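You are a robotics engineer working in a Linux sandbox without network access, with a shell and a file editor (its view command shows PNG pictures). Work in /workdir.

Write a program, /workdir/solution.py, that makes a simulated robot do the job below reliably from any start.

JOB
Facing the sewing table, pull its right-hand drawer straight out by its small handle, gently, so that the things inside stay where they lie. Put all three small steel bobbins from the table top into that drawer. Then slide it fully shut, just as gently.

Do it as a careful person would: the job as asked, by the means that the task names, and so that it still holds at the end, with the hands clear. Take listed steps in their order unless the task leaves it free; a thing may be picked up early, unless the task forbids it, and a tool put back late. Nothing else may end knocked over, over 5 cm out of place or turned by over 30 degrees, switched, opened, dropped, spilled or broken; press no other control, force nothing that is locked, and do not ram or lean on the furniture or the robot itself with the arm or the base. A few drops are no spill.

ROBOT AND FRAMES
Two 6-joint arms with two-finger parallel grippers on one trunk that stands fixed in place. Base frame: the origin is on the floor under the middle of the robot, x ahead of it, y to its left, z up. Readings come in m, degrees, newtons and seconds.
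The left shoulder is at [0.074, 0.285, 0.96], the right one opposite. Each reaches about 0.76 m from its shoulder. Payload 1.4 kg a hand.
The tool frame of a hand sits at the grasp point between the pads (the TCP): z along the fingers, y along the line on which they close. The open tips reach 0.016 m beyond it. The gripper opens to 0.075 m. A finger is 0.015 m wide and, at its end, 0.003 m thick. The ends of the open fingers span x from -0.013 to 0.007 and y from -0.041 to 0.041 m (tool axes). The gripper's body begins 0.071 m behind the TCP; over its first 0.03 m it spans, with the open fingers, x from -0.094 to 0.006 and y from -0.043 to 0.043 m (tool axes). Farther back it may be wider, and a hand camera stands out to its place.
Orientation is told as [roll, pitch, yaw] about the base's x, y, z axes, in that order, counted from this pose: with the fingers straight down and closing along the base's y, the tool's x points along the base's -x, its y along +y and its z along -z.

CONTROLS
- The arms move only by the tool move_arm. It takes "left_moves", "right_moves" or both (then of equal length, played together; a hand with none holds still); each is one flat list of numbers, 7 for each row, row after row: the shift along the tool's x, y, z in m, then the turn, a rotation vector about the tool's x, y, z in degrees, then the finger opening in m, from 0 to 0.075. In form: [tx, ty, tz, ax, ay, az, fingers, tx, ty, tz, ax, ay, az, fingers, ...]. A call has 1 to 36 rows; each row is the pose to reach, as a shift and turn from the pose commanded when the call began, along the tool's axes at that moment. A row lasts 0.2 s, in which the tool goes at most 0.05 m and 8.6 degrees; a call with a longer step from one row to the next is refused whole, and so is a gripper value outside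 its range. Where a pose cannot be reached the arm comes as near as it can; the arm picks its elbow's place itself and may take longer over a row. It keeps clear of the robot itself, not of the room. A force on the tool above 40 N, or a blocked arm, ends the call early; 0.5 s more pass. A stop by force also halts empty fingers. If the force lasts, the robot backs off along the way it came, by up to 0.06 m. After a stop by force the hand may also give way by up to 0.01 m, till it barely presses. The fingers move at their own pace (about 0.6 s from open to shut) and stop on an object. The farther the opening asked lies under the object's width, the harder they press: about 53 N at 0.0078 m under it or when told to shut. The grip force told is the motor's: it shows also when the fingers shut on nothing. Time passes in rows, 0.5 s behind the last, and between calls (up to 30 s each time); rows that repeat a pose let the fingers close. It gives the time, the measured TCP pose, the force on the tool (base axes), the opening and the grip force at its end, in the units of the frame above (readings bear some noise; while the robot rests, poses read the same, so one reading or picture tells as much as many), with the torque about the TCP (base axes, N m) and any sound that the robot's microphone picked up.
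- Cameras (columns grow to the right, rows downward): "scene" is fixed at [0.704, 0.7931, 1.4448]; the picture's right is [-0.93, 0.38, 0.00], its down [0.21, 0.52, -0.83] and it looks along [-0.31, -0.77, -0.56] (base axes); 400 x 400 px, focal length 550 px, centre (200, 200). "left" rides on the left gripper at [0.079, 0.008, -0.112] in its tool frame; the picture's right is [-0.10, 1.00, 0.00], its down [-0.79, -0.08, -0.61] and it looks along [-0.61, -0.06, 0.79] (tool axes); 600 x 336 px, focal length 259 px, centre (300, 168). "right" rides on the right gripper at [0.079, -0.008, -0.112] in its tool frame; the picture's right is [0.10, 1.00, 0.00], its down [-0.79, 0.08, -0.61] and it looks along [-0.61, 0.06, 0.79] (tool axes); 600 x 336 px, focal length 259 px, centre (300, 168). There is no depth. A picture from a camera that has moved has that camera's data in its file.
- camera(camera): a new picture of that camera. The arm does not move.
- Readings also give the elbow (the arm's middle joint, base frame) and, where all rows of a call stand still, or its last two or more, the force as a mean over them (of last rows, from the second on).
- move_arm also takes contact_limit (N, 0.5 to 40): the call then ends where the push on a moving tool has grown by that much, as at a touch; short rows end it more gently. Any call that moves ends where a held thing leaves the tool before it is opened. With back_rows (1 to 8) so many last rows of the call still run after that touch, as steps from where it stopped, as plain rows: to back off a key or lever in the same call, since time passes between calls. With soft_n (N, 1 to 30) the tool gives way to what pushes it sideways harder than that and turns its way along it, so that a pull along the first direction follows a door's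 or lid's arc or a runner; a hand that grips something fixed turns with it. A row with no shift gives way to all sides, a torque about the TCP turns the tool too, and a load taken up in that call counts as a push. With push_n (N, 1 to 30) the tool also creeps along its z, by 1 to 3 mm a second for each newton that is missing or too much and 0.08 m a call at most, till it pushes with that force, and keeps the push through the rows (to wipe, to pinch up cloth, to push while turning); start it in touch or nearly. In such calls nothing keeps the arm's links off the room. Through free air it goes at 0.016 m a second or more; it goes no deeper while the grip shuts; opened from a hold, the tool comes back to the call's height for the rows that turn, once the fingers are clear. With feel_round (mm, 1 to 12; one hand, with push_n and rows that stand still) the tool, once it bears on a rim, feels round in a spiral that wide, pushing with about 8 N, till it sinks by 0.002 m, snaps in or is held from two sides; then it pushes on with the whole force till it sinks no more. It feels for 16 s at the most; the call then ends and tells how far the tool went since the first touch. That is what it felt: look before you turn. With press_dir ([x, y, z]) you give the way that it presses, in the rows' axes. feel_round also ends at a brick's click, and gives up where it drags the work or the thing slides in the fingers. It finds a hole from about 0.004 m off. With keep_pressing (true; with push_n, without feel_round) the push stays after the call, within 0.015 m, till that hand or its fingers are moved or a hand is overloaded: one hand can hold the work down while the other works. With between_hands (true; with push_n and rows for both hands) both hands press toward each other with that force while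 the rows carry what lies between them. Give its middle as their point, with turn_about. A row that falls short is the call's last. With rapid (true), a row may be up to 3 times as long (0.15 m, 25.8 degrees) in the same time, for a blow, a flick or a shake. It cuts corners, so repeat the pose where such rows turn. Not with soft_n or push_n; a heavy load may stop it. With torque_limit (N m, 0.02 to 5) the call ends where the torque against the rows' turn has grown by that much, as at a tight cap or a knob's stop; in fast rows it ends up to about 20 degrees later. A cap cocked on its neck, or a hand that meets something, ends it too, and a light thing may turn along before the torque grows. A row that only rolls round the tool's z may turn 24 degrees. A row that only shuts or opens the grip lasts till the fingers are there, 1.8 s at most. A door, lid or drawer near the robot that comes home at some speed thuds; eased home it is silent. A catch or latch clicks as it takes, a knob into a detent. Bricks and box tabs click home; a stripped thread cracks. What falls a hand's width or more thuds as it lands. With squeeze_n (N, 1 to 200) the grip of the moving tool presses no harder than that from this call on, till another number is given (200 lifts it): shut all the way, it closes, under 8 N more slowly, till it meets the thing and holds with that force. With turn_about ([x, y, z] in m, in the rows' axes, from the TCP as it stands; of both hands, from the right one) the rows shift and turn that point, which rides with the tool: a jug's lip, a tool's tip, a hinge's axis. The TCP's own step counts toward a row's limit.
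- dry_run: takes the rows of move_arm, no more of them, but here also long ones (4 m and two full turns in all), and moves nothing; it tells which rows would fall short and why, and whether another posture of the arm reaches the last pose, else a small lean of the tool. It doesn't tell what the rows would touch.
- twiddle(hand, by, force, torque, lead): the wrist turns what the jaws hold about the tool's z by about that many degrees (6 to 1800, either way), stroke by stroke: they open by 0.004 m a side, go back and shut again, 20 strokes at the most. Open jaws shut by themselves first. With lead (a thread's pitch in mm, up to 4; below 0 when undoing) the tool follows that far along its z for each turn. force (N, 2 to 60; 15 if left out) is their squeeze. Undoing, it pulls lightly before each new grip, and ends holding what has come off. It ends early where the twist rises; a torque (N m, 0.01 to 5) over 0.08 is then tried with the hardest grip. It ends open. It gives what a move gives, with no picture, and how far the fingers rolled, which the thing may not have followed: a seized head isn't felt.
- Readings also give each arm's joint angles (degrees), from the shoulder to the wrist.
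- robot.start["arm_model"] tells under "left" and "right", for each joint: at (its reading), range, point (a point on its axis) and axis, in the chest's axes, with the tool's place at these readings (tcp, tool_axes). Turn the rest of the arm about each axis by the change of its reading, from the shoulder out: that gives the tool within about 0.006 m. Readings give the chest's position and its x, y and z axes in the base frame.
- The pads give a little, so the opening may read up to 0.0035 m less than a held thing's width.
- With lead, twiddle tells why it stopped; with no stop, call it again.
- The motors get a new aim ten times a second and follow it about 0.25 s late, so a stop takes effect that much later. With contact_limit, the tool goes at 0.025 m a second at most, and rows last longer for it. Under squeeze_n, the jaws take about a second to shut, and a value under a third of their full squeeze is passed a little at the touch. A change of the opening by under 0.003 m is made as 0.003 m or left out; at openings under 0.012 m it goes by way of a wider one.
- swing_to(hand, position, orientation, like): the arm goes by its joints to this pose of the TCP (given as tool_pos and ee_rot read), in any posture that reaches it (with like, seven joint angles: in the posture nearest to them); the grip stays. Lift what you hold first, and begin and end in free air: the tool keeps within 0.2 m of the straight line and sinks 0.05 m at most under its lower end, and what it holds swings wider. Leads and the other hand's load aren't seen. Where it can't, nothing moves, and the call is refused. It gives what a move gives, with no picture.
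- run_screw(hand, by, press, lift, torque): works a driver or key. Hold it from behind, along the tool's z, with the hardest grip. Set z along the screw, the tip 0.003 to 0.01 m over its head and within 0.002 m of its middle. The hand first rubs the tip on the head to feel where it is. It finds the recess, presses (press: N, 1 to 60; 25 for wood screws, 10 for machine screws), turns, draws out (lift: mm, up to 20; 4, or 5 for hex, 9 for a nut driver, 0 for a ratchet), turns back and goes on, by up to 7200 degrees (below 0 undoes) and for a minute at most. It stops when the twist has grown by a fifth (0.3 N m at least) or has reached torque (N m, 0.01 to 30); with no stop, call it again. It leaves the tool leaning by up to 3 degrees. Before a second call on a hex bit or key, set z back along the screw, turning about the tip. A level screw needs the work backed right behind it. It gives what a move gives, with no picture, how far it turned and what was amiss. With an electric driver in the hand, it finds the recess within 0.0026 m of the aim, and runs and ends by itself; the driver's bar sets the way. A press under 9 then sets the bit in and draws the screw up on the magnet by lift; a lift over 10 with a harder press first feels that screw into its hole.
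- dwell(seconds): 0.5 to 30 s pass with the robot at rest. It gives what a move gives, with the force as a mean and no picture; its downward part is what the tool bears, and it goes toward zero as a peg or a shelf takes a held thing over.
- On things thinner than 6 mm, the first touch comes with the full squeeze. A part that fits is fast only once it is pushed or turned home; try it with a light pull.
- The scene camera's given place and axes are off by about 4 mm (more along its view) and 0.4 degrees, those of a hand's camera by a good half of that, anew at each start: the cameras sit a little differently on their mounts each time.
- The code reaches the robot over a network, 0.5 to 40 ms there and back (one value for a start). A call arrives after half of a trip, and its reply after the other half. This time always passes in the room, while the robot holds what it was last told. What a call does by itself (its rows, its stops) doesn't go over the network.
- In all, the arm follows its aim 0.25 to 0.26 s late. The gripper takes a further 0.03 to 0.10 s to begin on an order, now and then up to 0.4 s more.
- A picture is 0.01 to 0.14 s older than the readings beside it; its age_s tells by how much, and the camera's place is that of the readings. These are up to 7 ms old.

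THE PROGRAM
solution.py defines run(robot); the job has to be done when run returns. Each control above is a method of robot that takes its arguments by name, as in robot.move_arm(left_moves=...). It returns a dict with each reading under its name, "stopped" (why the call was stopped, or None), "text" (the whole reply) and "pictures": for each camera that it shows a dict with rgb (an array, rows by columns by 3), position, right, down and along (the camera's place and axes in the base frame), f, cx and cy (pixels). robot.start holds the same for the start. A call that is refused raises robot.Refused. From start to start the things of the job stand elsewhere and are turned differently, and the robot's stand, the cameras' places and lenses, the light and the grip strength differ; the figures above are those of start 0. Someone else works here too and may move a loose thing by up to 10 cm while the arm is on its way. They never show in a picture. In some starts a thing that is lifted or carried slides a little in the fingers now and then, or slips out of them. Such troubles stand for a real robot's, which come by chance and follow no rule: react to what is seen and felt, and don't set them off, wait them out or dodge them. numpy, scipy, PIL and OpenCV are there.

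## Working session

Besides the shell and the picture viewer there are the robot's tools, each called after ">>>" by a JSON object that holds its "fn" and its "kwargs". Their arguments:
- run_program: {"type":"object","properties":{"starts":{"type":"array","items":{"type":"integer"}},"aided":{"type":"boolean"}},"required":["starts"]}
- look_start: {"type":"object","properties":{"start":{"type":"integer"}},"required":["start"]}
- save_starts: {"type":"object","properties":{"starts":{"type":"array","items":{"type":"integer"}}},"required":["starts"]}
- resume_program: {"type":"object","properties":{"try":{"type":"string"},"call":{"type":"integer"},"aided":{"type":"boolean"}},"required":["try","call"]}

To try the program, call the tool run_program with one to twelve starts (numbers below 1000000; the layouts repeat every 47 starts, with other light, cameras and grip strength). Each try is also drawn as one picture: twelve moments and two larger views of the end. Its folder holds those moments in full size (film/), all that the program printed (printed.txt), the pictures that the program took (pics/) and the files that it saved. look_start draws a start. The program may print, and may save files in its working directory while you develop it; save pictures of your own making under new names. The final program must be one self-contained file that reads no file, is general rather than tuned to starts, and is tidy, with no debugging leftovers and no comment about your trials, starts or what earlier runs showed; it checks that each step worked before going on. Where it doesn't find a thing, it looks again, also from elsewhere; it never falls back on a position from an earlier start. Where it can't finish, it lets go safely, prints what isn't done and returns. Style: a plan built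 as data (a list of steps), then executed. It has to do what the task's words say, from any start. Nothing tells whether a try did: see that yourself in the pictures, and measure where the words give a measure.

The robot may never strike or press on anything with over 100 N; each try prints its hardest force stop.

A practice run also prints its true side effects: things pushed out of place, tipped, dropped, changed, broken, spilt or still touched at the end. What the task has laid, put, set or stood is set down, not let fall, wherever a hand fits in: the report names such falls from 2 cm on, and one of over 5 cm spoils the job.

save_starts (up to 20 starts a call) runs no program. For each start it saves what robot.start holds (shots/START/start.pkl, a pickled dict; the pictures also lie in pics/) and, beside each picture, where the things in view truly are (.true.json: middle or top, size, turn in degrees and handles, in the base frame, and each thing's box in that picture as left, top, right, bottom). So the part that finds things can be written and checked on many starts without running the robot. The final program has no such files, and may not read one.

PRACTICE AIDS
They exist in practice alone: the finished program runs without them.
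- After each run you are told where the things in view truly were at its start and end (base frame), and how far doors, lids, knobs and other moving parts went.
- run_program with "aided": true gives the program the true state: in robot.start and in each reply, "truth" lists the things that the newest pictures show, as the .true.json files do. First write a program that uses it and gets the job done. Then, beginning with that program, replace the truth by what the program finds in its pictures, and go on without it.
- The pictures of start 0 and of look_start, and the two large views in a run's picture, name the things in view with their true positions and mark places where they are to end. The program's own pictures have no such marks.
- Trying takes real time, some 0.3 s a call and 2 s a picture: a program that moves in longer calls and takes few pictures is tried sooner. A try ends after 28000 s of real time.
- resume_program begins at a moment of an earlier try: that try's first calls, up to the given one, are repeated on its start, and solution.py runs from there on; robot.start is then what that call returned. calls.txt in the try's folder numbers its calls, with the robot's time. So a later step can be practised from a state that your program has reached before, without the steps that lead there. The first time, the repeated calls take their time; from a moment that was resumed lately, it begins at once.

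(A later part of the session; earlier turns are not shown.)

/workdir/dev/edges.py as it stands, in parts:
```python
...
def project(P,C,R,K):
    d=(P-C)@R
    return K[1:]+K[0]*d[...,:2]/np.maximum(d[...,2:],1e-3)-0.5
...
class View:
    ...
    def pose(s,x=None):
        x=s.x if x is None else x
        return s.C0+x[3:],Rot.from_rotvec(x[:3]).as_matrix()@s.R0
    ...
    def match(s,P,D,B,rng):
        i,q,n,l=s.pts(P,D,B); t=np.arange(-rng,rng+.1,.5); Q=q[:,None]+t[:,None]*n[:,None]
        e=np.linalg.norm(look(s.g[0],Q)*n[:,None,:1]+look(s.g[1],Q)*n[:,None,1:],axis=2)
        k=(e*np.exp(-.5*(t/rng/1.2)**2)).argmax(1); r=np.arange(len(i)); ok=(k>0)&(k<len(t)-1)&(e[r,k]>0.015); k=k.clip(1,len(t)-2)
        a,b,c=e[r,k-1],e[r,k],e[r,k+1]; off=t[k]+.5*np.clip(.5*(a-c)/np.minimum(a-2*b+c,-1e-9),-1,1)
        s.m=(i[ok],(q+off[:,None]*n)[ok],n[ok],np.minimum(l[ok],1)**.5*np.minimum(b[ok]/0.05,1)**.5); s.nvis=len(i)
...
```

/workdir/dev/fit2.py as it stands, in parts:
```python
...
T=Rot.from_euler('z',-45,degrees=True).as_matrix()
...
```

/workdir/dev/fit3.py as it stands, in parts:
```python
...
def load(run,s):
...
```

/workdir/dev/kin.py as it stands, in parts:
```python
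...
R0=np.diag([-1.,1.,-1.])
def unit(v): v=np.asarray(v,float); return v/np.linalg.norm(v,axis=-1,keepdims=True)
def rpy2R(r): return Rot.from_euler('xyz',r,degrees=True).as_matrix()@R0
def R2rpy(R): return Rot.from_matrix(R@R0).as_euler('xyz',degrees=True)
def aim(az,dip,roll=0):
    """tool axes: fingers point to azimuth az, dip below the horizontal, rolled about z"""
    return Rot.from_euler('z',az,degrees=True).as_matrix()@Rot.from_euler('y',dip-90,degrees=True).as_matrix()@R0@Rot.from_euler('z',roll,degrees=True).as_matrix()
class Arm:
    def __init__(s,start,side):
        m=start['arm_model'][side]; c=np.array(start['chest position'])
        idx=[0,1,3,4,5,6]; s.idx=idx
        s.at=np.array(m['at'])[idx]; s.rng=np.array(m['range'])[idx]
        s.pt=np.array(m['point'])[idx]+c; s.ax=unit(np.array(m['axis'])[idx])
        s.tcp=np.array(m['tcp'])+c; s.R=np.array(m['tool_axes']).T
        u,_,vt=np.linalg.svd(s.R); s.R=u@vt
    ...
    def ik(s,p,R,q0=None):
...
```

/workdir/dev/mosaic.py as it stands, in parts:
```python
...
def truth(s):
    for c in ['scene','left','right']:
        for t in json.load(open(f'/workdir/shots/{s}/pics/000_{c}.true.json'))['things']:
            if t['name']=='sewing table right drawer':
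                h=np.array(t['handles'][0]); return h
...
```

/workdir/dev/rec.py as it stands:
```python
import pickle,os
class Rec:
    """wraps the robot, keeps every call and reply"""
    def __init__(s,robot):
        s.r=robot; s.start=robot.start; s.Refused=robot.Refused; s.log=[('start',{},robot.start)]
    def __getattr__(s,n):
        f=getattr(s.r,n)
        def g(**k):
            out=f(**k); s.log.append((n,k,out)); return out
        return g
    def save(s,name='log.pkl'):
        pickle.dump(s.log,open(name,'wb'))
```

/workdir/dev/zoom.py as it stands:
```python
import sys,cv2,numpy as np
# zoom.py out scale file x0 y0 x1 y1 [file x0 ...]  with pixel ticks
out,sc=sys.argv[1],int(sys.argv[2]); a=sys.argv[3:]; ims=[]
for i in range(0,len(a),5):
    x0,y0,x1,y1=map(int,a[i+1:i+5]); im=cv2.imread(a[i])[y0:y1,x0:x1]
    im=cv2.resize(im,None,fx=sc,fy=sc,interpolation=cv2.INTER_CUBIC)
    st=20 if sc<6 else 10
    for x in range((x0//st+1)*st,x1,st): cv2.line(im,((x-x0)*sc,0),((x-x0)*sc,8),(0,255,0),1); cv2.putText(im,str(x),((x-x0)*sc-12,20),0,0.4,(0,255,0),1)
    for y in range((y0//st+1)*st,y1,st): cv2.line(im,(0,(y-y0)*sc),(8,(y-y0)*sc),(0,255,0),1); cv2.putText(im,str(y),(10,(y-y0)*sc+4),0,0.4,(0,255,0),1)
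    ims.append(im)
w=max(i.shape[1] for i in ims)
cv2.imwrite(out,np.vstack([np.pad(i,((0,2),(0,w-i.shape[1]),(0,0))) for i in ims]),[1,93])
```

```bash
cd /workdir; cat > dev/fing.py <<'E'
import sys; sys.path.insert(0,'dev')
import pickle,numpy as np,cv2
from kin import *
np.set_printoptions(precision=4,suppress=True,linewidth=150)
outs=[]
for side in ['right','left']:
    ims=[];M=[]
    for s in range(47):
        d=pickle.load(open(f'shots/{s}/start.pkl','rb')); p=d['pictures'][side]
        ims.append(p['rgb']); R=rpy2R(d[side+'_ee_rot']); M.append(np.r_[(p['position']-d[side+'_tool_pos'])@R,p['right']@R,p['down']@R,p['along']@R])
    print(side,np.mean(M,0),np.std(M,0))
    m=np.median(ims,0); cv2.imwrite(f'dev/med_{side}.png',(255*(m[:,:,::-1]/255)**.6).astype(np.uint8))
    if side=='right':
        outs=[np.vstack([np.hstack([cv2.resize(im[110:170,205:385,::-1],None,fx=2.5,fy=2.5) for im in ims[i:i+4]]) for i in range(0,20,4)])]
cv2.imwrite('dev/b.png',outs[0])
E
python3 dev/fing.py; python3 dev/zoom.py dev/a.jpg 4 dev/med_right.png 70 100 520 336
```

```text
right [ 0.0795 -0.0078 -0.1123  0.0975  0.9952  0.0001 -0.7871  0.0772 -0.612  -0.609   0.0596  0.7909] [0.0003 0.0003 0.0002 0.0008 0.0001 0.0011 0.0006 0.001  0.0008 0.0008 0.0009 0.0006]
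left [ 0.0795  0.0078 -0.1118 -0.0974  0.9952  0.0002 -0.7869 -0.0769 -0.6122 -0.6093 -0.0598  0.7907] [0.0004 0.0004 0.0002 0.001  0.0001 0.001  0.0006 0.001  0.0008 0.0008 0.001  0.0006]
```

View /workdir/dev/a.jpg

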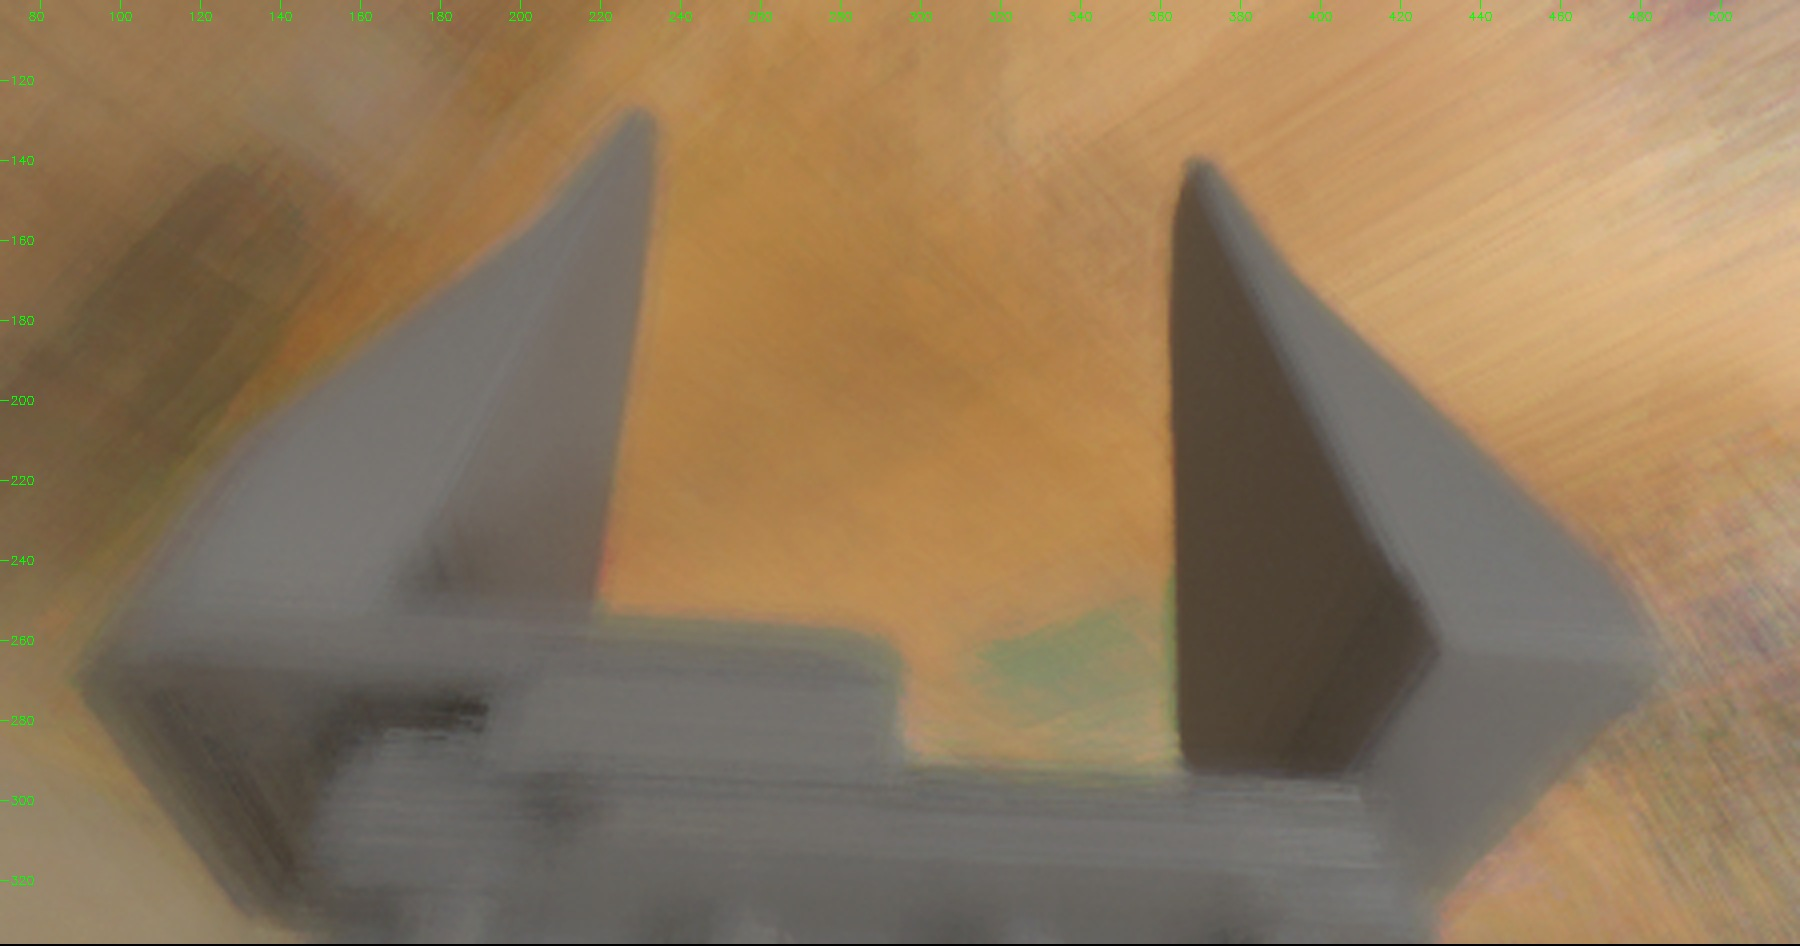

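```bash
cd /workdir; cat > dev/fing2.py <<'E'
import sys; sys.path.insert(0,'dev')
from edges import *
np.set_printoptions(precision=4,suppress=True,linewidth=150)
C=np.array([0.0795,-0.0078,-0.112]); R=np.array([[0.0975,0.9952,0.0001],[-0.7871,0.0772,-0.612],[-0.609,0.0596,0.7909]]).T; K=np.array([259.3,300,168])
def bp(px,ax,val):
    d=R@np.r_[(np.array(px)-K[1:])/K[0],1]; return C+d*(val-C[ax])/d[ax]
print('outer L'); [print(bp(p,0,0.007)) for p in [(229,127),(224,130),(202,156),(160,186),(128,211),(90,266)]]
print('outer R'); [print(bp(p,0,0.007)) for p in [(369,139),(375,142),(395,169),(430,202),(465,238),(486,266)]]
print('inner L'); [print(bp(p,1,-0.0375)) for p in [(233,129),(234.5,138),(234,155),(229,196),(220,250)]]
print('inner R'); [print(bp(p,1,0.0375)) for p in [(366,141),(363.5,150),(362,180),(363.5,240),(365,290)]]
print('pad edge R'); [print(bp(p,1,0.0375)) for p in [(370,143),(398,200),(430,262)]]
print('pad edge L'); [print(bp(p,1,-0.0375)) for p in [(226,133),(200,182),(165,250)]]
print('tips',project(np.array([[0.007,-0.0375,0.016],[0.007,0.0375,0.016],[-0.013,-0.0375,0.016],[-0.013,0.0375,0.016],[0,0,0]]),C,R,K)+.5)
E
python3 dev/fing2.py
```

```text
outer L
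[ 0.007  -0.0397  0.0139]
[ 0.007  -0.0416  0.0102]
[ 0.007  -0.0459 -0.0145]
[ 0.007  -0.0556 -0.0363]
[ 0.007  -0.0608 -0.0499]
[ 0.007  -0.0606 -0.0708]
outer R
[0.007  0.0384 0.0139]
[0.007  0.0413 0.0111]
[ 0.007   0.0456 -0.0128]
[ 0.007   0.0544 -0.0343]
[ 0.007   0.0603 -0.0523]
[ 0.007   0.0618 -0.0635]
inner L
[ 0.0063 -0.0375  0.0134]
[-0.0008 -0.0375  0.0155]
[-0.0098 -0.0375  0.0115]
[-0.0251 -0.0375 -0.0068]
[-0.0388 -0.0375 -0.0325]
inner R
[0.0049 0.0375 0.015 ]
[-0.0012  0.0375  0.0147]
[-0.0141  0.0375  0.0027]
[-0.0326  0.0375 -0.0254]
[-0.0457  0.0375 -0.046 ]
pad edge R
[0.0079 0.0375 0.008 ]
[ 0.0114  0.0375 -0.0392]
[ 0.0142  0.0375 -0.068 ]
pad edge L
[ 0.0124 -0.0375 -0.0015]
[ 0.0155 -0.0375 -0.0417]
[ 0.0173 -0.0375 -0.0711]
tips [[233.8949 125.4553]
 [366.5842 136.8777]
 [235.8174 154.9814]
 [358.369  164.7122]
 [300.0425 157.8752]]
```

```bash
cd /workdir; cat > solution.py <<'E'
import sys,os,time; sys.path.insert(0,'/workdir/dev')
import numpy as np
from kin import *
from rec import Rec
def run(robot):
    r=Rec(robot)
    H=[np.array(t['handles'][0]) for t in robot.start['truth'] if t['name'].startswith('sewing table right')][0]; H[2]=0
    U=np.array([1,-1,0])/2**.5; V=np.array([1,1,0])/2**.5
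    rng=np.random.default_rng(int(H[0]*1000+robot.start['left_tool_pos'][1]*10000))
    try:
        r.swing_to(hand='left',position=[0.3,0.32,1.0],orientation=[0,0,0])
        r.swing_to(hand='right',position=[0.36,-0.25,1.05],orientation=[0,-10,0])
        for side in ['right','left']:
            arm=Arm(robot.start,side); n=0
            for k in range(2000):
                if side=='right':
                    if n<9: p=H+rng.uniform(-0.05,0.15)*U+rng.uniform(-0.28,-0.1)*V+[0,0,rng.uniform(0.85,0.95)]; R=aim(rng.uniform(-30,25),rng.uniform(55,90),rng.uniform(-15,15))
                    else: p=H+rng.uniform(-0.22,-0.12)*U+rng.uniform(-0.2,0.0)*V+[0,0,rng.uniform(0.72,0.88)]; R=aim(rng.uniform(-40,10),rng.uniform(30,65),rng.choice([-70,0,70])+rng.uniform(-15,15))
                else: p=H+rng.uniform(-0.25,-0.1)*U+rng.uniform(-0.1,0.1)*V+[0,0,rng.uniform(0.70,0.88)]; R=aim(rng.uniform(-60,-20),rng.uniform(25,65),rng.choice([-70,0,70])+rng.uniform(-15,15))
                q,e=arm.ik(p,R)
                if e>1e-3 or q[2]<30: continue
                try: out=r.swing_to(hand=side,position=list(map(float,p)),orientation=list(map(float,R2rpy(R))))
                except robot.Refused as e: print('refused',e); continue
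                if out['stopped']: print(out['stopped'])
                r.camera(camera=side); n+=1
                if n>=(16 if side=='right' else 9): break
            if side=='right': r.swing_to(hand='right',position=[0.33,-0.28,1.05],orientation=[0,-10,0])
    finally:
        r.save()
E
```

```text
(no output)
```

>>> {"fn": "run_program", "kwargs": {"starts": [2,3,8], "aided": true}}

```text
start 2: the program ran to its end; ended at 31 s after 53 calls; force stops 0; side effects: none; picture: runs/006_start2/film.png
truly, at the start (base frame, m): sewing table right drawer middle [0.787, -0.14, 0.651], slid to 0.0 (shut 0.0, open 0.34); bobbin middle [0.53, -0.168, 0.757], turned 8.0 degrees; bobbin middle [0.537, -0.247, 0.757], turned 62.0 degrees; bobbin middle [0.566, -0.36, 0.757], turned -121.0 degrees; rough stone middle [0.364, -0.441, 0.865], turned 116.0 degrees; rough stone middle [0.406, -0.486, 0.864], turned -103.0 degrees; stone tray middle [0.332, -0.516, 0.862], turned -135.0 degrees; rough stone middle [0.258, -0.548, 0.863], turned 64.0 degrees; pin cushion middle [0.672, -0.361, 0.77]; stone tumbler power switch middle [0.488, -0.608, 0.887], slid to -0.0 (shut 0.0, open 0.012)
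truly, at the end (base frame, m): sewing table right drawer middle [0.787, -0.14, 0.651], slid to 0.0 (shut 0.0, open 0.34); bobbin middle [0.53, -0.168, 0.757], turned 8.0 degrees; bobbin middle [0.537, -0.247, 0.757], turned 62.0 degrees; bobbin middle [0.566, -0.36, 0.757], turned -121.0 degrees; rough stone middle [0.364, -0.441, 0.865], turned 116.0 degrees; rough stone middle [0.31, -0.495, 0.863], turned 160.0 degrees; rough stone middle [0.406, -0.486, 0.864], turned -103.0 degrees; stone tray middle [0.332, -0.516, 0.862], turned -135.0 degrees; rough stone middle [0.353, -0.538, 0.864], turned 169.0 degrees; green patch middle [0.778, -0.046, 0.751], its own corners [[0.782, 0.061, 0.751], [0.675, -0.04, 0.751], [0.773, -0.15, 0.751], [0.881, -0.048, 0.751]], 100% lying open; rough stone middle [0.258, -0.548, 0.863], turned 64.0 degrees; rough stone middle [0.3, -0.591, 0.863], turned -176.0 degrees; striped patch middle [0.934, 0.109, 0.751], its own corners [[0.938, 0.216, 0.751], [0.83, 0.115, 0.751], [0.929, 0.006, 0.751], [1.036, 0.107, 0.751]], 100% lying open; stone tumbler power switch middle [0.488, -0.608, 0.887], slid to -0.0 (shut 0.0, open 0.012); pin cushion middle [0.672, -0.361, 0.77]
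truly, parts that move: sewing table right drawer slides from 0 (shut) to 340 (open) mm: 0 at the start, 0 to 0 on the way, 0 at the end; stone tumbler power switch slides from 0 (shut) to 12 (open) mm: -0 at the start, -0 to -0 on the way, -0 at the end; sewing machine power switch slides from 0 (shut) to 12 (open) mm: -0 at the start, -0 to -0 on the way, -0 at the end; sewing machine stitch dial turns from 0 (shut) to 180 (open) degrees: 0 at the start, 0 to 0 on the way, 0 at the end; sewing machine hand wheel turns from 0 (shut) to 360 (open) degrees: -0 at the start, -0 to -0 on the way, -0 at the end

start 3: the program ran to its end; ended at 36 s after 53 calls; force stops 0; side effects: none; picture: runs/006_start3/film.png
truly, at the start (base frame, m): sewing table right drawer middle [0.787, -0.211, 0.651], slid to 0.0 (shut 0.0, open 0.34); bobbin middle [0.551, -0.207, 0.757], turned -138.0 degrees; bobbin middle [0.503, -0.243, 0.757], turned -135.0 degrees; bobbin middle [0.527, -0.271, 0.757], turned -41.0 degrees; rough stone middle [0.364, -0.512, 0.865], turned 116.0 degrees; rough stone middle [0.406, -0.557, 0.864], turned -103.0 degrees; rough stone middle [0.31, -0.566, 0.863], turned 160.0 degrees; stone tray middle [0.332, -0.587, 0.862], turned -135.0 degrees; rough stone middle [0.353, -0.608, 0.864], turned 169.0 degrees; rough stone middle [0.258, -0.619, 0.863], turned 64.0 degrees; pin cushion middle [0.672, -0.431, 0.77]; rough stone middle [0.3, -0.661, 0.863], turned -176.0 degrees
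truly, at the end (base frame, m): sewing table right drawer middle [0.787, -0.211, 0.651], slid to 0.0 (shut 0.0, open 0.34); bobbin middle [0.551, -0.207, 0.757], turned -138.0 degrees; bobbin middle [0.503, -0.243, 0.757], turned -135.0 degrees; bobbin middle [0.527, -0.271, 0.757], turned -41.0 degrees; green patch middle [0.778, -0.117, 0.751], its own corners [[0.782, -0.01, 0.751], [0.675, -0.111, 0.751], [0.773, -0.22, 0.751], [0.881, -0.119, 0.751]], 100% lying open; rough stone middle [0.364, -0.512, 0.865], turned 116.0 degrees; striped patch middle [0.934, 0.038, 0.751], its own corners [[0.938, 0.146, 0.751], [0.83, 0.044, 0.751], [0.929, -0.065, 0.751], [1.036, 0.036, 0.751]], 100% lying open; rough stone middle [0.406, -0.557, 0.864], turned -103.0 degrees; rough stone middle [0.31, -0.566, 0.863], turned 160.0 degrees; stone tray middle [0.332, -0.587, 0.862], turned -135.0 degrees; rough stone middle [0.353, -0.608, 0.864], turned 169.0 degrees; rough stone middle [0.258, -0.619, 0.863], turned 64.0 degrees; rough stone middle [0.3, -0.661, 0.863], turned -176.0 degrees; blue patch middle [1.029, 0.176, 0.751], its own corners [[1.037, 0.273, 0.751], [0.937, 0.178, 0.751], [1.021, 0.082, 0.751], [1.121, 0.178, 0.751]], 100% lying open
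truly, parts that move: sewing table right drawer slides from 0 (shut) to 340 (open) mm: 0 at the start, 0 to 0 on the way, 0 at the end; sewing machine power switch slides from 0 (shut) to 12 (open) mm: -0 at the start, -0 to -0 on the way, -0 at the end; sewing machine hand wheel turns from 0 (shut) to 360 (open) degrees: -0 at the start, -0 to -0 on the way, -0 at the end; sewing machine stitch dial turns from 0 (shut) to 180 (open) degrees: 0 at the start, 0 to 0 on the way, 0 at the end

start 8: the program ran to its end; ended at 34 s after 53 calls; force stops 0; side effects: none; picture: runs/006_start8/film.png
truly, at the start (base frame, m): sewing table right drawer middle [0.787, -0.211, 0.651], slid to 0.0 (shut 0.0, open 0.34); bobbin middle [0.561, -0.303, 0.757], turned 132.0 degrees; bobbin middle [0.614, -0.359, 0.757], turned -103.0 degrees; bobbin middle [0.607, -0.193, 0.757], turned -63.0 degrees; rough stone middle [0.364, -0.512, 0.865], turned 116.0 degrees; rough stone middle [0.406, -0.557, 0.864], turned -103.0 degrees; stone tray middle [0.332, -0.587, 0.862], turned -135.0 degrees; rough stone middle [0.353, -0.608, 0.864], turned 169.0 degrees; pin cushion middle [0.672, -0.431, 0.77]; stone tumbler power switch middle [0.488, -0.679, 0.887], slid to -0.0 (shut 0.0, open 0.012)
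truly, at the end (base frame, m): sewing table right drawer middle [0.787, -0.211, 0.651], slid to 0.0 (shut 0.0, open 0.34); bobbin middle [0.561, -0.303, 0.757], turned 132.0 degrees; bobbin middle [0.614, -0.359, 0.757], turned -103.0 degrees; bobbin middle [0.607, -0.193, 0.757], turned -63.0 degrees; rough stone middle [0.364, -0.512, 0.865], turned 116.0 degrees; rough stone middle [0.406, -0.557, 0.864], turned -103.0 degrees; rough stone middle [0.31, -0.566, 0.863], turned 160.0 degrees; stone tray middle [0.332, -0.587, 0.862], turned -135.0 degrees; rough stone middle [0.353, -0.608, 0.864], turned 169.0 degrees; green patch middle [0.778, -0.117, 0.751], its own corners [[0.782, -0.01, 0.751], [0.675, -0.111, 0.751], [0.773, -0.22, 0.751], [0.881, -0.119, 0.751]], 100% lying open; rough stone middle [0.3, -0.661, 0.863], turned -176.0 degrees
truly, parts that move: sewing table right drawer slides from 0 (shut) to 340 (open) mm: 0 at the start, 0 to 0 on the way, 0 at the end; stone tumbler power switch slides from 0 (shut) to 12 (open) mm: -0 at the start, -0 to -0 on the way, -0 at the end; sewing machine hand wheel turns from 0 (shut) to 360 (open) degrees: -0 at the start, -0 to -0 on the way, -0 at the end; sewing machine power switch slides from 0 (shut) to 12 (open) mm: -0 at the start, -0 to -0 on the way, -0 at the end; sewing machine stitch dial turns from 0 (shut) to 180 (open) degrees: 0 at the start, 0 to 0 on the way, 0 at the end
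```

```bash
cd /workdir; cat > dev/ba.py <<'E'
import sys; sys.path.insert(0,'dev')
from fit3 import *
import scipy.sparse as sp, scipy.sparse.linalg as spl
def ba(run,s):
    log,vs=load(run,s); sift=cv2.SIFT_create(contrastThreshold=0.012)
    for v in vs:
        g=cv2.resize(cv2.cvtColor(v.rgb,cv2.COLOR_RGB2GRAY),None,fx=2,fy=2,interpolation=cv2.INTER_CUBIC)
        k,d=sift.detectAndCompute(g,cv2.resize((~v.mask).astype(np.uint8),None,fx=2,fy=2)); v.kp=(np.array([a.pt for a in k])+0.25)/2-0.5; v.de=np.sqrt(d/d.sum(1)[:,None])
        C,R=v.pose(); ray=np.c_[(v.kp+.5-v.K[1:])/v.K[0],np.ones(len(k))]@R.T; v.ray=unit(ray)
    par={}
    def find(a):
        while par.setdefault(a,a)!=a: a=par[a]
        return a
    for i,a in enumerate(vs):
        for j,b in enumerate(vs[:i]):
            S=a.de@b.de.T; bl=unit(b.pose()[0]-a.pose()[0]); n=unit(np.cross(a.ray,bl))
            m=S.argmax(1); s1=S[np.arange(len(m)),m]; s2=np.partition(S,-2,axis=1)[:,-2]
            ok=(np.sqrt(np.maximum(2-2*s1,0))<0.75*np.sqrt(np.maximum(2-2*s2,0)))&(S.argmax(0)[m]==np.arange(len(m)))&(np.abs((n*b.ray[m]).sum(1))<0.04)
            for k in np.nonzero(ok)[0]: par[find((i,k))]=find((j,m[k]))
    tr={}
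    for a in list(par): tr.setdefault(find(a),[]).append(a)
    X=[];obs=[]
    for t in tr.values():
        if len(t)<3 or len({i for i,_ in t})<len(t): continue
        A=np.zeros((3,3));b=np.zeros(3)
        for i,k in t: M=np.eye(3)-np.outer(vs[i].ray[k],vs[i].ray[k]); A+=M; b+=M@vs[i].pose()[0]
        if np.linalg.eigvalsh(A)[0]<0.004: continue
        x=np.linalg.solve(A,b)
        if max(np.linalg.norm(project(x,*vs[i].pose(),vs[i].K)-vs[i].kp[k]) for i,k in t)>8: continue
        obs+=[(i,len(X),*vs[i].kp[k]) for i,k in t]; X.append(x)
    X=np.array(X); obs=np.array(obs); oi=obs[:,0].astype(int); oj=obs[:,1].astype(int); n=len(vs); print(len(X),'points',len(obs),'obs',np.bincount(oi,minlength=n))
    cam=np.array([v.name=='left' for v in vs]).astype(int); intr=np.zeros((2,2))
    def pr(P,x,it,v):
        C,R=v.pose(x); d=(P-C)@R; u=d[:,:2]/d[:,2:]; return v.K[1:]+v.K[0]*(1+it[0])*u*(1+it[1]*(u**2).sum(1,keepdims=True))-.5
    for rnd in range(12):
        rows=[];cols=[];vals=[];rs=[];off=0; N=6*n+4+3*len(X)
        for i,v in enumerate(vs):
            v.K[0]=259.3*(1+intr[cam[i],0]); v.match(v.P,v.D,v.BB,3 if rnd<6 else 2); v.K[0]=259.3
            k=np.nonzero(oi==i)[0]; ei,eq,en,ew=v.m
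            def f(x,it,dX=0): return np.r_[(pr(X[oj[k]]+dX,x,it,v)-obs[k,2:]).ravel(),0.5*ew*((pr(v.P[ei],x,it,v)-eq)*en).sum(1),x[:3]/.2,x[3:]/.03]
            r=f(v.x,intr[cam[i]]); w=1/np.sqrt(1+(r/0.6)**2); w[-6:]=1; ar=off+np.arange(len(r))
            for a in range(6): rows.append(ar); cols.append(0*ar+6*i+a); vals.append(w*(f(v.x+1e-6*np.eye(6)[a],intr[cam[i]])-r)/1e-6)
            for a in range(2): rows.append(ar); cols.append(0*ar+6*n+2*cam[i]+a); vals.append(w*(f(v.x,intr[cam[i]]+1e-6*np.eye(2)[a])-r)/1e-6)
            for a in range(3): rows.append(ar[:2*len(k)]); cols.append(np.repeat(6*n+4+3*oj[k]+a,2)); vals.append((w*(f(v.x,intr[cam[i]],1e-6*np.eye(3)[a])-r)/1e-6)[:2*len(k)])
            rs.append(w*r); off+=len(r)
        J=sp.csr_matrix((np.concatenate(vals),(np.concatenate(rows),np.concatenate(cols))),shape=(off,N)); r=np.concatenate(rs)
        d=-spl.spsolve((J.T@J+10*sp.eye(N)).tocsc(),J.T@r)
        for i,v in enumerate(vs): v.x=v.x+d[6*i:6*i+6]
        intr+=d[6*n:6*n+4].reshape(2,2); X+=d[6*n+4:].reshape(-1,3)
    print('intr',intr.round(4).tolist(),'med',np.median(np.abs(r)))
    out=[]
    for i,v in enumerate(vs):
        C,Rc=v.pose(); out.append(dict(side=v.name,C=v.T@C+v.H,R=v.T@Rc,C0=v.T@v.C0+v.H,R0=v.T@v.R0,read={k:x for k,x in v.read.items() if k.startswith(v.name)},n=(oi==i).sum()))
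    pickle.dump((log[0][2],out),open(f'dev/ba_{s}.pkl','wb'))
for s in (2,3,8): ba(f'runs/006_start{s}',s)
E
time python3 dev/ba.py
cat > dev/ba2.py <<'E'
import sys; sys.path.insert(0,'dev')
from fit3 import *
for s in (2,3,8):
    start,out=pickle.load(open(f'dev/ba_{s}.pkl','rb'))
    for side in ['right','left']:
        arm=Arm(start,side); O=[o for o in out if o['side']==side and o['n']>15]
        def dq(m):
            res=[]
            for o in O:
                p=np.array(o['read'][side+'_tool_pos']); R=rpy2R(o['read'][side+'_ee_rot']); q=np.array(o['read'][side+'_joint angles'])[arm.idx]
                Rm=R.T@o['R0']; Cm=R.T@(o['C0']-p)+m[:3]; Rm=Rot.from_rotvec(m[3:]).as_matrix()@Rm
                Rt=o['R']@Rm.T; pt=o['C']-Rt@Cm
                res.append(np.r_[arm.ik(pt,Rt,q)[0]-arm.ik(p,R,q)[0],q,1000*(pt-p)])
            return np.array(res)
        def f(m): d=dq(m)[:,:6]; return np.r_[(d-np.median(d,0)).ravel()/0.3,m[:3]/0.0025,m[3:]/0.004]
        m=least_squares(f,np.zeros(6),loss='soft_l1',x_scale=0.003,diff_step=None,max_nfev=6,jac=lambda m:np.array([(f(m+1e-3*e)-f(m-1e-3*e))/2e-3 for e in np.eye(6)]).T).x
        d=dq(m); print(s,side,'mount',1000*m[:3],np.degrees(m[3:]),'mean',np.median(d[:,:6],0),'std',d[:,:6].std(0),'tcp',d[:,12:].mean(0),d[:,12:].std(0))
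        if s==3 and side=='right': print(np.c_[d[:,:6]-np.median(d[:,:6],0),d[:,6:]])
E
python3 dev/ba2.py
```

```text
727 points 2746 obs [178 133 129 156 195  48 235  93 182  43  58 179 251  80 145 125  40  63  36  33  65  28  61  55  39  58  38]
intr [[0.004, 0.0035], [0.0086, 0.0005]] med 0.142573168607257
737 points 2849 obs [269 231 103 106  51 194 167 118  47 199  26  29 176  63 201  83 179  66  70  92  78  45  46  65  93  24  28]
intr [[0.0005, 0.0012], [0.005, 0.0026]] med 0.14613622755976793
977 points 3700 obs [287 178 316 100  20 172 365 130  91 283 104  66 341  81  69 272 125  90  44  95  34  74 136  57 122  33  15]
intr [[0.0004, 0.0009], [0.0054, 0.0022]] med 0.13142126992224115
2 right mount [-2.5  0.7  1.7] [-0.   0.1 -0. ] mean [-0.8  0.5  0.1  1.1 -1.1 -0.8] std [0.3 0.3 0.8 0.5 0.3 0.3] tcp [-2.8 -6.9 -6.3] [1.3 2.8 2.6]
2 left mount [-1.5 -1.7 -2. ] [-0.1  0.2  0. ] mean [ 0.2 -1.1  1.6 -1.3  1.4  2.2] std [0.3 0.5 0.4 0.4 0.5 0.4] tcp [-3.3  2.1  1.5] [1.3 1.6 1.8]
3 right mount [ 1.4 -0.6  0.8] [-0.   0.1  0. ] mean [ 1.  -0.9  0.9 -0.4  1.7  1.4] std [0.2 0.4 0.5 0.4 0.2 0.4] tcp [-2.5  3.   3.1] [2.5 2.6 1.8]
[[ -0.2   0.4  -0.9   0.   -0.1   0.    7.2  18.   97.2  64.7  89.6   7.2   1.9   1.3   2. ]
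 [  0.   -0.   -0.1   0.3   0.2   0.   21.2  38.8  84.6  30.1 103.7  27.9  -3.1   3.2   4. ]
 [ -0.3   0.5  -0.8   0.1  -0.   -0.1  10.5  31.5  81.3  65.   92.9  27.7   1.4   1.    1.7]
 [  0.    0.3  -0.1  -0.2   0.2   0.2  -4.   29.   98.   22.   91.6   3.8  -0.6   4.3   1.3]
 [  0.1   0.1  -0.2   0.   -0.    0.1   6.5  20.6 107.4  24.   96.4   2.3  -1.5   4.1   2.9]
 [  0.2   0.   -0.1  -0.    0.    0.1   2.4  23.1 103.1  27.7  94.6   2.4  -1.6   5.1   2.8]
 [  0.1  -0.6   1.4  -1.1  -0.1   0.2   2.1  41.5  56.3  74.8  87.8 -31.6  -2.4   4.8   1.6]
 [ -0.   -0.4   0.8  -0.7  -0.3  -0.2  -3.5  53.9  52.1  66.8  92.5  11.7  -0.5   5.1   2.5]
 [ -0.1   0.1  -0.2   0.    0.1   0.   13.7  24.3  88.3  46.7  90.2   5.9  -1.6   2.2   2.3]
 [ -0.1  -0.3   0.5  -0.4  -0.2  -0.2   1.1  56.9  48.   70.7  91.6  34.1  -0.3   3.4   3. ]
 [  0.7  -0.2   0.5  -0.    0.   -0.3  41.5  72.6  31.8  62.8 129.3  86.5  -7.5  10.1   5.4]
 [  0.4   0.9  -0.4   0.4   0.5   0.6  49.5  29.6 110.8  19.1 140.9 -19.8  -5.7   3.    1.8]
 [  0.1  -0.3   0.1   0.4  -0.1  -0.5  41.2  47.3 127.2 -36.8 133.8  96.8  -4.1   1.8   7.2]
 [ -0.1   0.8   0.   -0.6   0.5  -0.6  50.7  60.9  82.4 -10.8 128.6 -46.7  -6.4   0.5   0.8]
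 [ -0.3  -0.6   0.2   0.4  -0.1  -0.9  33.8  30.7 115.4  11.1 102.7 102.3  -2.7  -1.2   5.4]
 [  0.1   0.2   0.4  -0.2   0.3   0.3  40.1  57.1  51.9  61.3 116.    5.6  -3.8   3.5   2.2]
 [ -0.1  -0.1   0.1   0.3   0.1  -0.6  49.3  32.5 141.6 -33.3 137.6 108.2  -3.4  -1.5   5.9]]
3 left mount [ 1.2 -2.6 -3.3] [ 0.5 -0.3  0. ] mean [-0.7 -1.3  2.8 -3.4 -1.8 -4.4] std [0.6 1.2 0.9 1.1 0.6 0.6] tcp [-3.4  2.9  3.6] [3.8 4.3 3.9]
8 right mount [-2.8  0.9  5. ] [-0.   0.3 -0.1] mean [-0.1  1.1 -1.1  2.3  0.7  0.8] std [0.3 2.6 5.3 3.  0.3 0.5] tcp [-3.1 -4.4 -3.9] [2.5 3.2 3. ]
8 left mount [-2.1  0.5 -0.8] [-0.1  0.3  0. ] mean [ 0.1 -0.7  1.2 -0.2  0.7  1.1] std [0.3 0.6 0.7 0.6 0.3 0.3] tcp [-5.   1.6  0.2] [2.2 1.8 2.3]
real	1m53.342s
user	2m35.173s
sys	0m13.526s
```

```bash
cd /workdir; cat > dev/p1.py <<'E'
"""Open the sewing table's right-hand drawer, put the three bobbins in, and shut it.

The table is found by its edges.  Every hand picture then refines one estimate that holds the
table's place, the drawer's opening, the bobbins' places and the errors of the arms and cameras.

Things are placed in the table's frame: its origin is on the floor under the middle of the shut
drawer's handle, u runs into the table, v to the left of someone facing it, z up.
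"""
import copy

import cv2
import numpy as np
from scipy import ndimage
from scipy.spatial.transform import Rotation

# ---------------------------------------------------------------- sizes of the things (m)

TOP_Z = 0.75
HANDLE = np.array([0.0, 0.0, 0.67])
TOP = np.array([[0.014, -0.335, 0.72], [0.594, 0.865, TOP_Z]])
FRONT = np.array([[0.034, -0.262, 0.622], [0.052, 0.262, 0.717]])
LEFT_FRONT = FRONT + [0, 0.53, 0]
LEG = np.array([[0.034, -0.315, 0.45], [0.084, -0.265, 0.72]])
FRAME = np.array([[0.055, -0.305, 0.63], [0.574, 0.835, 0.72]])
MACHINE = np.array([[0.25, -0.095, TOP_Z], [0.6, 0.865, 1.12]])
BENCH = np.array([[0.0, -1.7, 0.72], [0.6, -0.415, 0.85]])
BOBBIN_RADIUS, BOBBIN_HEIGHT = 0.011, 0.014

U, V, Z = np.eye(3)
WIDE = 0.075


class GiveUp(Exception):
    """A step could not be done."""


# ---------------------------------------------------------------- geometry

def unit(v):
    return v / np.maximum(np.linalg.norm(v, axis=-1, keepdims=True), 1e-12)


def spin(axis, angle):
    """Rotation matrices about the coordinate axis 0, 1 or 2."""
    c, s = np.cos(angle), np.sin(angle)
    m = np.zeros(np.shape(angle) + (3, 3))
    a, b = (axis + 1) % 3, (axis + 2) % 3
    m[..., axis, axis] = 1
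    m[..., a, a], m[..., a, b], m[..., b, a], m[..., b, b] = c, -s, s, c
    return m


FINGERS_DOWN = np.diag([-1.0, 1.0, -1.0])


def aim(heading, dip, roll=0.0):
    """Tool axes for fingers that point to a heading and dip below the level (degrees)."""
    heading, dip, roll = (np.radians(np.asarray(a, float)) for a in (heading, dip, roll))
    return spin(2, heading) @ spin(1, dip - np.pi / 2) @ FINGERS_DOWN @ spin(2, roll)


def grid(*axes):
    return [a.ravel() for a in np.meshgrid(*axes, indexing="ij")]


def box_distance(points, box):
    """Signed distance of points from an upright box."""
    d = np.abs(points - box.mean(0)) - (box[1] - box[0]) / 2
    return np.linalg.norm(np.maximum(d, 0), axis=-1) + np.minimum(d.max(-1), 0)


def in_sight(points, eye, boxes):
    """Which points no box hides from the eye."""
    ray = points - eye
    ray = np.where(np.abs(ray) < 1e-9, 1e-9, ray)
    free = np.ones(len(points), bool)
    for low, high in boxes:
        a, b = (low + 3e-4 - eye) / ray, (high - 3e-4 - eye) / ray
        enter, leave = np.minimum(a, b).max(1), np.maximum(a, b).min(1)
        free &= ~((enter < leave) & (leave > 0) & (enter < 1))
    return free


def along_line(a, b, step):
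    """Points on a segment, with its direction at each."""
    a, b = np.asarray(a, float), np.asarray(b, float)
    count = max(2, int(np.linalg.norm(b - a) / step))
    share = (np.arange(count)[:, None] + 0.5) / count
    return np.hstack([a + share * (b - a), np.tile(unit(b - a), (count, 1))])


def box_edges(box, step):
    lines = []
    for axis in range(3):
        for i, j in ((0, 0), (0, 1), (1, 0), (1, 1)):
            a = box[0].copy()
            a[(axis + 1) % 3], a[(axis + 2) % 3] = box[i, (axis + 1) % 3], box[j, (axis + 2) % 3]
            b = a.copy()
            b[axis] = box[1, axis]
            lines.append(along_line(a, b, step))
    return np.vstack(lines)


# ---------------------------------------------------------------- the arms

class Chain:
    """Kinematics of one arm.  Angles are in radians, from the posture with the upper arm upright
    and the fingers down; all functions take whole arrays of postures or poses."""

    UPPER, FOREARM, WRIST = 0.264, np.array([0.245, 0.0, 0.06]), 0.074
    HAND = np.array([0.044, 0.0, 0.1663])
    JOINTS = [0, 1, 3, 4, 5, 6]
    ZERO = np.array([0, 0, 90, 90, 90, 0])
    KINK = np.arctan2(FOREARM[2], FOREARM[0])

    def __init__(self, start, side):
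        model, chest = start["arm_model"][side], np.array(start["chest position"])
        self.base = chest + [*model["point"][0][:2], model["point"][1][2]]
        self.sign = np.array([-1, 1, 1, 1, 1, 1] if side == "left" else [1, 1, 1, 1, -1, -1])
        self.limits = np.sort([self.angles(r) for r in np.transpose(model["range"])], axis=0)

    def angles(self, reading):
        return np.radians(self.sign * (np.asarray(reading)[self.JOINTS] - self.ZERO))

    def links(self, q):
        """Elbow, forearm end, wrist centre, wrist axes, TCP and tool axes."""
        q = np.moveaxis(q, -1, 0)
        axes = spin(2, q[0])
        shoulder = self.base + 0.02 * axes[..., 0]
        axes = axes @ spin(1, q[1])
        elbow = shoulder + self.UPPER * axes[..., 2]
        axes = axes @ spin(1, q[2])
        end = elbow + axes @ self.FOREARM
        axes = axes @ spin(1, q[3])
        wrist = end - self.WRIST * axes[..., 2]
        tool = axes @ spin(0, q[4]) @ spin(2, q[5]) @ FINGERS_DOWN
        return elbow, end, wrist, axes, wrist + tool @ self.HAND, tool

    def pose(self, q):
        return self.links(q)[-2:]

    def solve(self, position, tool):
        """Angles for a pose, and how much reach is left over (m)."""
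        wrist = position - tool @ self.HAND - self.base
        turn = np.arctan2(wrist[..., 1], wrist[..., 0])
        m = spin(2, -turn) @ tool @ FINGERS_DOWN
        pitch = np.arctan2(m[..., 0, 2], m[..., 2, 2])
        out = np.hypot(wrist[..., 0], wrist[..., 1]) - 0.02 + self.WRIST * np.sin(pitch)
        up = wrist[..., 2] + self.WRIST * np.cos(pitch)
        a, b, span = self.UPPER, np.linalg.norm(self.FOREARM), np.hypot(out, up)
        bend = np.arccos(np.clip((span ** 2 - a * a - b * b) / (2 * a * b), -1, 1))
        lean = np.arctan2(out, up) - np.arctan2(b * np.sin(bend), a + b * np.cos(bend))
        elbow = bend - np.pi / 2 + self.KINK
        q = [turn, lean, elbow, pitch - lean - elbow,
             -np.arcsin(np.clip(m[..., 1, 2], -1, 1)), np.arctan2(m[..., 1, 0], m[..., 1, 1])]
        return np.stack(np.broadcast_arrays(*q), -1), a + b - span

    def room(self, q):
        """Degrees left to the nearest joint stop."""
        return np.degrees(np.minimum(q - self.limits[0], self.limits[1] - q).min(-1))


# The outline of a finger: z, the x of its slanted edge and its thickness (tool frame).
FINGER = np.array([[0.0135, -0.006, 0.003], [0.008, -0.011, 0.004], [-0.012, -0.027, 0.008],
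                   [-0.034, -0.040, 0.017], [-0.050, -0.052, 0.023], [-0.071, -0.094, 0.024]])
FINGER_BACK = 0.007


def finger_outline(opening):
    """Points on the fingers' outline as the hand camera sees it, with the outline's direction."""
    lines = []
    for side in (-1, 1):
        outer = [(FINGER_BACK, side * (opening / 2 + thick), z) for z, _, thick in FINGER[1:5]]
        inner = [(x, side * opening / 2, z) for z, x, _ in FINGER[1:4]]
        for line in (outer, inner):
            lines += [along_line(a, b, 0.003) for a, b in zip(line, line[1:])]
    return np.vstack(lines)


# ---------------------------------------------------------------- pictures

class Picture:
    """A picture with its edge maps.  A hand's picture also keeps the arm's readings."""

    TURNS = 12

    def __init__(self, data, side=None, angles=None, opening=None):
        self.side, self.angles, self.opening = side, angles, opening
        self.rgb = np.asarray(data["rgb"], np.float32)
        self.size = np.array(self.rgb.shape[1::-1])
        self.focal, self.centre = data["f"], np.array([data["cx"], data["cy"]]) - 0.5
        self.eye = np.array(data["position"], float)
        self.axes = Rotation.from_matrix(np.transpose([data["right"], data["down"], data["along"]])).as_matrix()
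        self.log = np.log(self.rgb + 20)
        smooth = cv2.GaussianBlur(self.log, (0, 0), 0.8)
        self.gx, self.gy = (cv2.Sobel(smooth, cv2.CV_32F, *order) / 8 for order in ((1, 0), (0, 1)))
        self.hidden = np.zeros(self.rgb.shape[:2], bool)
        self.maps = {}

    def project(self, points, eye, axes):
        d = (points - eye) @ axes
        return self.centre + self.focal * d[..., :2] / np.maximum(d[..., 2:], 1e-3)

    def cells(self, pixels):
        """Row and column of pixels, and whether the room is in view there."""
        inside = ((pixels > 2) & (pixels < self.size - 3)).all(-1)
        at = np.clip(pixels + 0.5, 0, self.size - 1).astype(int)
        return at[..., 1], at[..., 0], inside & ~self.hidden[at[..., 1], at[..., 0]]

    @staticmethod
    def sample(image, pixels):
        x, y = np.moveaxis(pixels.astype(np.float32), -1, 0)
        return cv2.remap(image, x, y, cv2.INTER_LINEAR, borderMode=cv2.BORDER_REPLICATE)

    def edge_score(self, pixels, normals, blur):
        """How much more like an edge across the normal each pixel is than its surroundings."""
        if blur not in self.maps:
            layers = []
            for turn in np.arange(self.TURNS) * np.pi / self.TURNS:
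                c, s = np.float32(np.cos(turn)), np.float32(np.sin(turn))
                across = np.linalg.norm(c * self.gx + s * self.gy, axis=2)
                along = np.linalg.norm(c * self.gy - s * self.gx, axis=2)
                edge = np.clip((across - 1.5 * along - 0.01) / 0.05, 0, 1)
                edge = cv2.GaussianBlur(edge, (0, 0), blur) - cv2.GaussianBlur(edge, (0, 0), 8 + blur)
                layers.append(edge * (1 + blur) / 2)
            self.maps[blur] = np.array(layers)
        turn = np.round(np.arctan2(normals[..., 1], normals[..., 0]) / np.pi * self.TURNS).astype(int)
        row, column, seen = self.cells(pixels)
        return self.maps[blur][turn % self.TURNS, row, column] * seen

    def nearest_edge(self, pixels, normals, reach):
        """Offset along the normal to the best edge within reach, and that edge's strength."""
        steps = np.arange(-reach, reach + 0.1, 0.5)
        line = pixels[:, None] + steps[:, None] * normals[:, None]
        strength = np.linalg.norm(self.sample(self.gx, line) * normals[:, None, :1]
                                  + self.sample(self.gy, line) * normals[:, None, 1:], axis=2)
        best = (strength * np.exp(-0.5 * (steps / reach) ** 2)).argmax(1).clip(1, len(steps) - 2)
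        a, b, c = (strength[np.arange(len(best)), best + k] for k in (-1, 0, 1))
        shift = np.clip(0.5 * (a - c) / np.minimum(a - 2 * b + c, -1e-9), -1, 1)
        return steps[best] + 0.5 * shift, b * (b >= np.maximum(a, c) - 0.003)


def normals_of(pixels, ahead):
    tangent = unit(ahead - pixels)
    return np.stack([-tangent[..., 1], tangent[..., 0]], -1)


def table_edges(eye, opened, step):
    """The table's edges that an eye can see, and whether each point moves with the drawer."""
    front = FRONT - opened * U
    fixed = np.vstack([box_edges(box, step) for box in (TOP, LEFT_FRONT, LEG)])
    fixed = fixed[(fixed[:, 1] < 0.6) & (fixed[:, 2] > LEG[0, 2])]
    edges = np.vstack([fixed, box_edges(front, step)])
    moves = np.arange(len(edges)) >= len(fixed)
    body = np.array([front[0] + [0.018, 0.015, 0.008], [FRAME[0, 0], 0.247, 0.70]])
    seen = in_sight(edges[:, :3], eye, [TOP, LEFT_FRONT, LEG, FRAME, MACHINE, BENCH, front, body])
    return edges[seen], moves[seen]


def table_places(scene, count=6):
    """The likeliest places (x, y, turn) of the table in the scene camera's picture."""
    def score(places, edges, blur):
        axes = spin(2, places[:, 2])
        points = np.einsum("nij,mj->nmi", axes, edges[:, :3]) + (places * [1, 1, 0])[:, None]
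        pixels = scene.project(points, scene.eye, scene.axes)
        ahead = scene.project(points + 0.01 * np.einsum("nij,mj->nmi", axes, edges[:, 3:]), scene.eye, scene.axes)
        return scene.edge_score(pixels, normals_of(pixels, ahead), blur).sum(1)

    corner = np.array([TOP[0, 0], TOP[0, 1], TOP_Z])
    outline = np.vstack([along_line(corner, corner + 0.5 * way, 0.025) for way in (U, V)])
    xs, ys = np.arange(0.35, 0.95, 0.01), np.arange(-0.45, 0.45, 0.01)
    turns = np.radians(np.arange(-75, 76, 1.5))
    places = np.transpose(grid(xs, ys, turns))
    ahead = places[:, 0] * np.cos(places[:, 2]) + places[:, 1] * np.sin(places[:, 2])
    possible = np.nonzero((ahead > 0.3) & (np.hypot(places[:, 0], places[:, 1]) < 0.9))[0]
    scores = np.zeros(len(places))
    for part in np.array_split(possible, 40):
        scores[part] = score(places[part], outline, 1.5)
    cube = scores.reshape(len(xs), len(ys), len(turns))
    peaks = np.nonzero((cube == ndimage.maximum_filter(cube, (3, 3, 5))).ravel())[0]
    nudges = np.transpose(grid(*[np.arange(-2, 3)] * 3)) * [0.004, 0.004, 0.008]
    found = []
    for place in places[peaks[np.argsort(-scores[peaks])[:150]]]:
        edges, _ = table_edges((scene.eye - place * [1, 1, 0]) @ spin(2, place[2]), 0, 0.02)
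        fine = score(place + nudges, edges, 0.7)
        found.append((fine.max(), place + nudges[fine.argmax()]))
    best = []
    for _, place in sorted(found, key=lambda item: -item[0]):
        if all(np.abs((place - other) / [0.03, 0.03, 0.07]).max() > 1 for other in best):
            best.append(place)
    return best[:count]

E
cat > dev/t_scene.py <<'E'
import sys,time,pickle; sys.path.insert(0,'dev')
from p1 import *
from mosaic import truth
np.set_printoptions(precision=3,suppress=True,linewidth=150)
out=[]
for s in range(47):
    d=pickle.load(open(f'shots/{s}/start.pkl','rb')); t=time.time()
    pl=np.array(table_places(Picture(d['pictures']['scene']))); H=truth(s)
    e=pl-[H[0],H[1],-np.pi/4]; ok=(np.abs(e)<[0.03,0.03,0.05]).all(1)
    k=np.nonzero(ok)[0]
    print(s,k,(e[k[0]]*[1000,1000,57.3]).round(1) if len(k) else e[0],end=' | ' if s%3<2 else '\n'); out.append(pl)
print(time.time()-t); pickle.dump(out,open('dev/places.pkl','wb'))
E
python3 dev/t_scene.py
```

```text
0 [] [ 0.002  0.03  -0.01 ] | 1 [0] [-5.  -1.  -0.6] | 2 [0] [-6.  -7.   0.6]
3 [0] [ 0.  -6.   0.9] | 4 [0] [4. 5. 0.] | 5 [0] [-10.  -1.   0.]
6 [0] [ 8.   5.  -0.5] | 7 [1] [6. 0. 0.] | 8 [0] [ 0. -6.  0.]
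9 [0] [-10.   -6.    0.5] | 10 [0] [ -4.  -10.   -0.6] | 11 [0] [ 3.   4.  -0.9]
12 [] [-0.256  0.198  1.563] | 13 [0] [-1. -6.  0.] | 14 [0] [ -1. -21.   0.]
15 [0] [ 0. -3.  0.] | 16 [0] [ 4. -1.  0.] | 17 [0] [9. 0. 0.]
18 [0] [6. 3. 0.] | 19 [1] [-6.  -1.  -0.6] | 20 [0] [ 4.  -6.  -0.5]
21 [0] [  0.  -20.   -0.6] | 22 [] [0.198 0.079 1.089] | 23 [0] [  0. -11.   0.]
24 [0] [ -4. -10.   0.] | 25 [0] [10. -1.  0.] | 26 [4] [ 0.  -5.   0.9]
27 [4] [-16.  -16.    0.5] | 28 [3] [ 5.   5.  -0.5] | 29 [0] [-10.   0.   0.]
30 [0] [-4.   5.  -0.6] | 31 [0] [ 0.  -5.   0.5] | 32 [1] [ 0.  -1.   0.5]
33 [2] [ 6. -1.  0.] | 34 [0] [-6.   7.  -0.5] | 35 [] [-0.214 -0.202 -0.01 ]
36 [0] [  6.  -21.   -0.6] | 37 [2] [4. 0. 0.] | 38 [0] [ -9.  -15.   -0.5]
39 [0] [ 0. -1.  0.] | 40 [0] [ -6.  -12.   -0.5] | 41 [0] [ 0. -1.  0.]
42 [2] [10.   0.   0.5] | 43 [1] [-12.   -4.   -0.5] | 44 [0] [ -6. -11.   0.]
45 [0] [ 0.  -4.   0.5] | 46 [1] [-4.  -1.  -0.6] | 3.594434976577759
```

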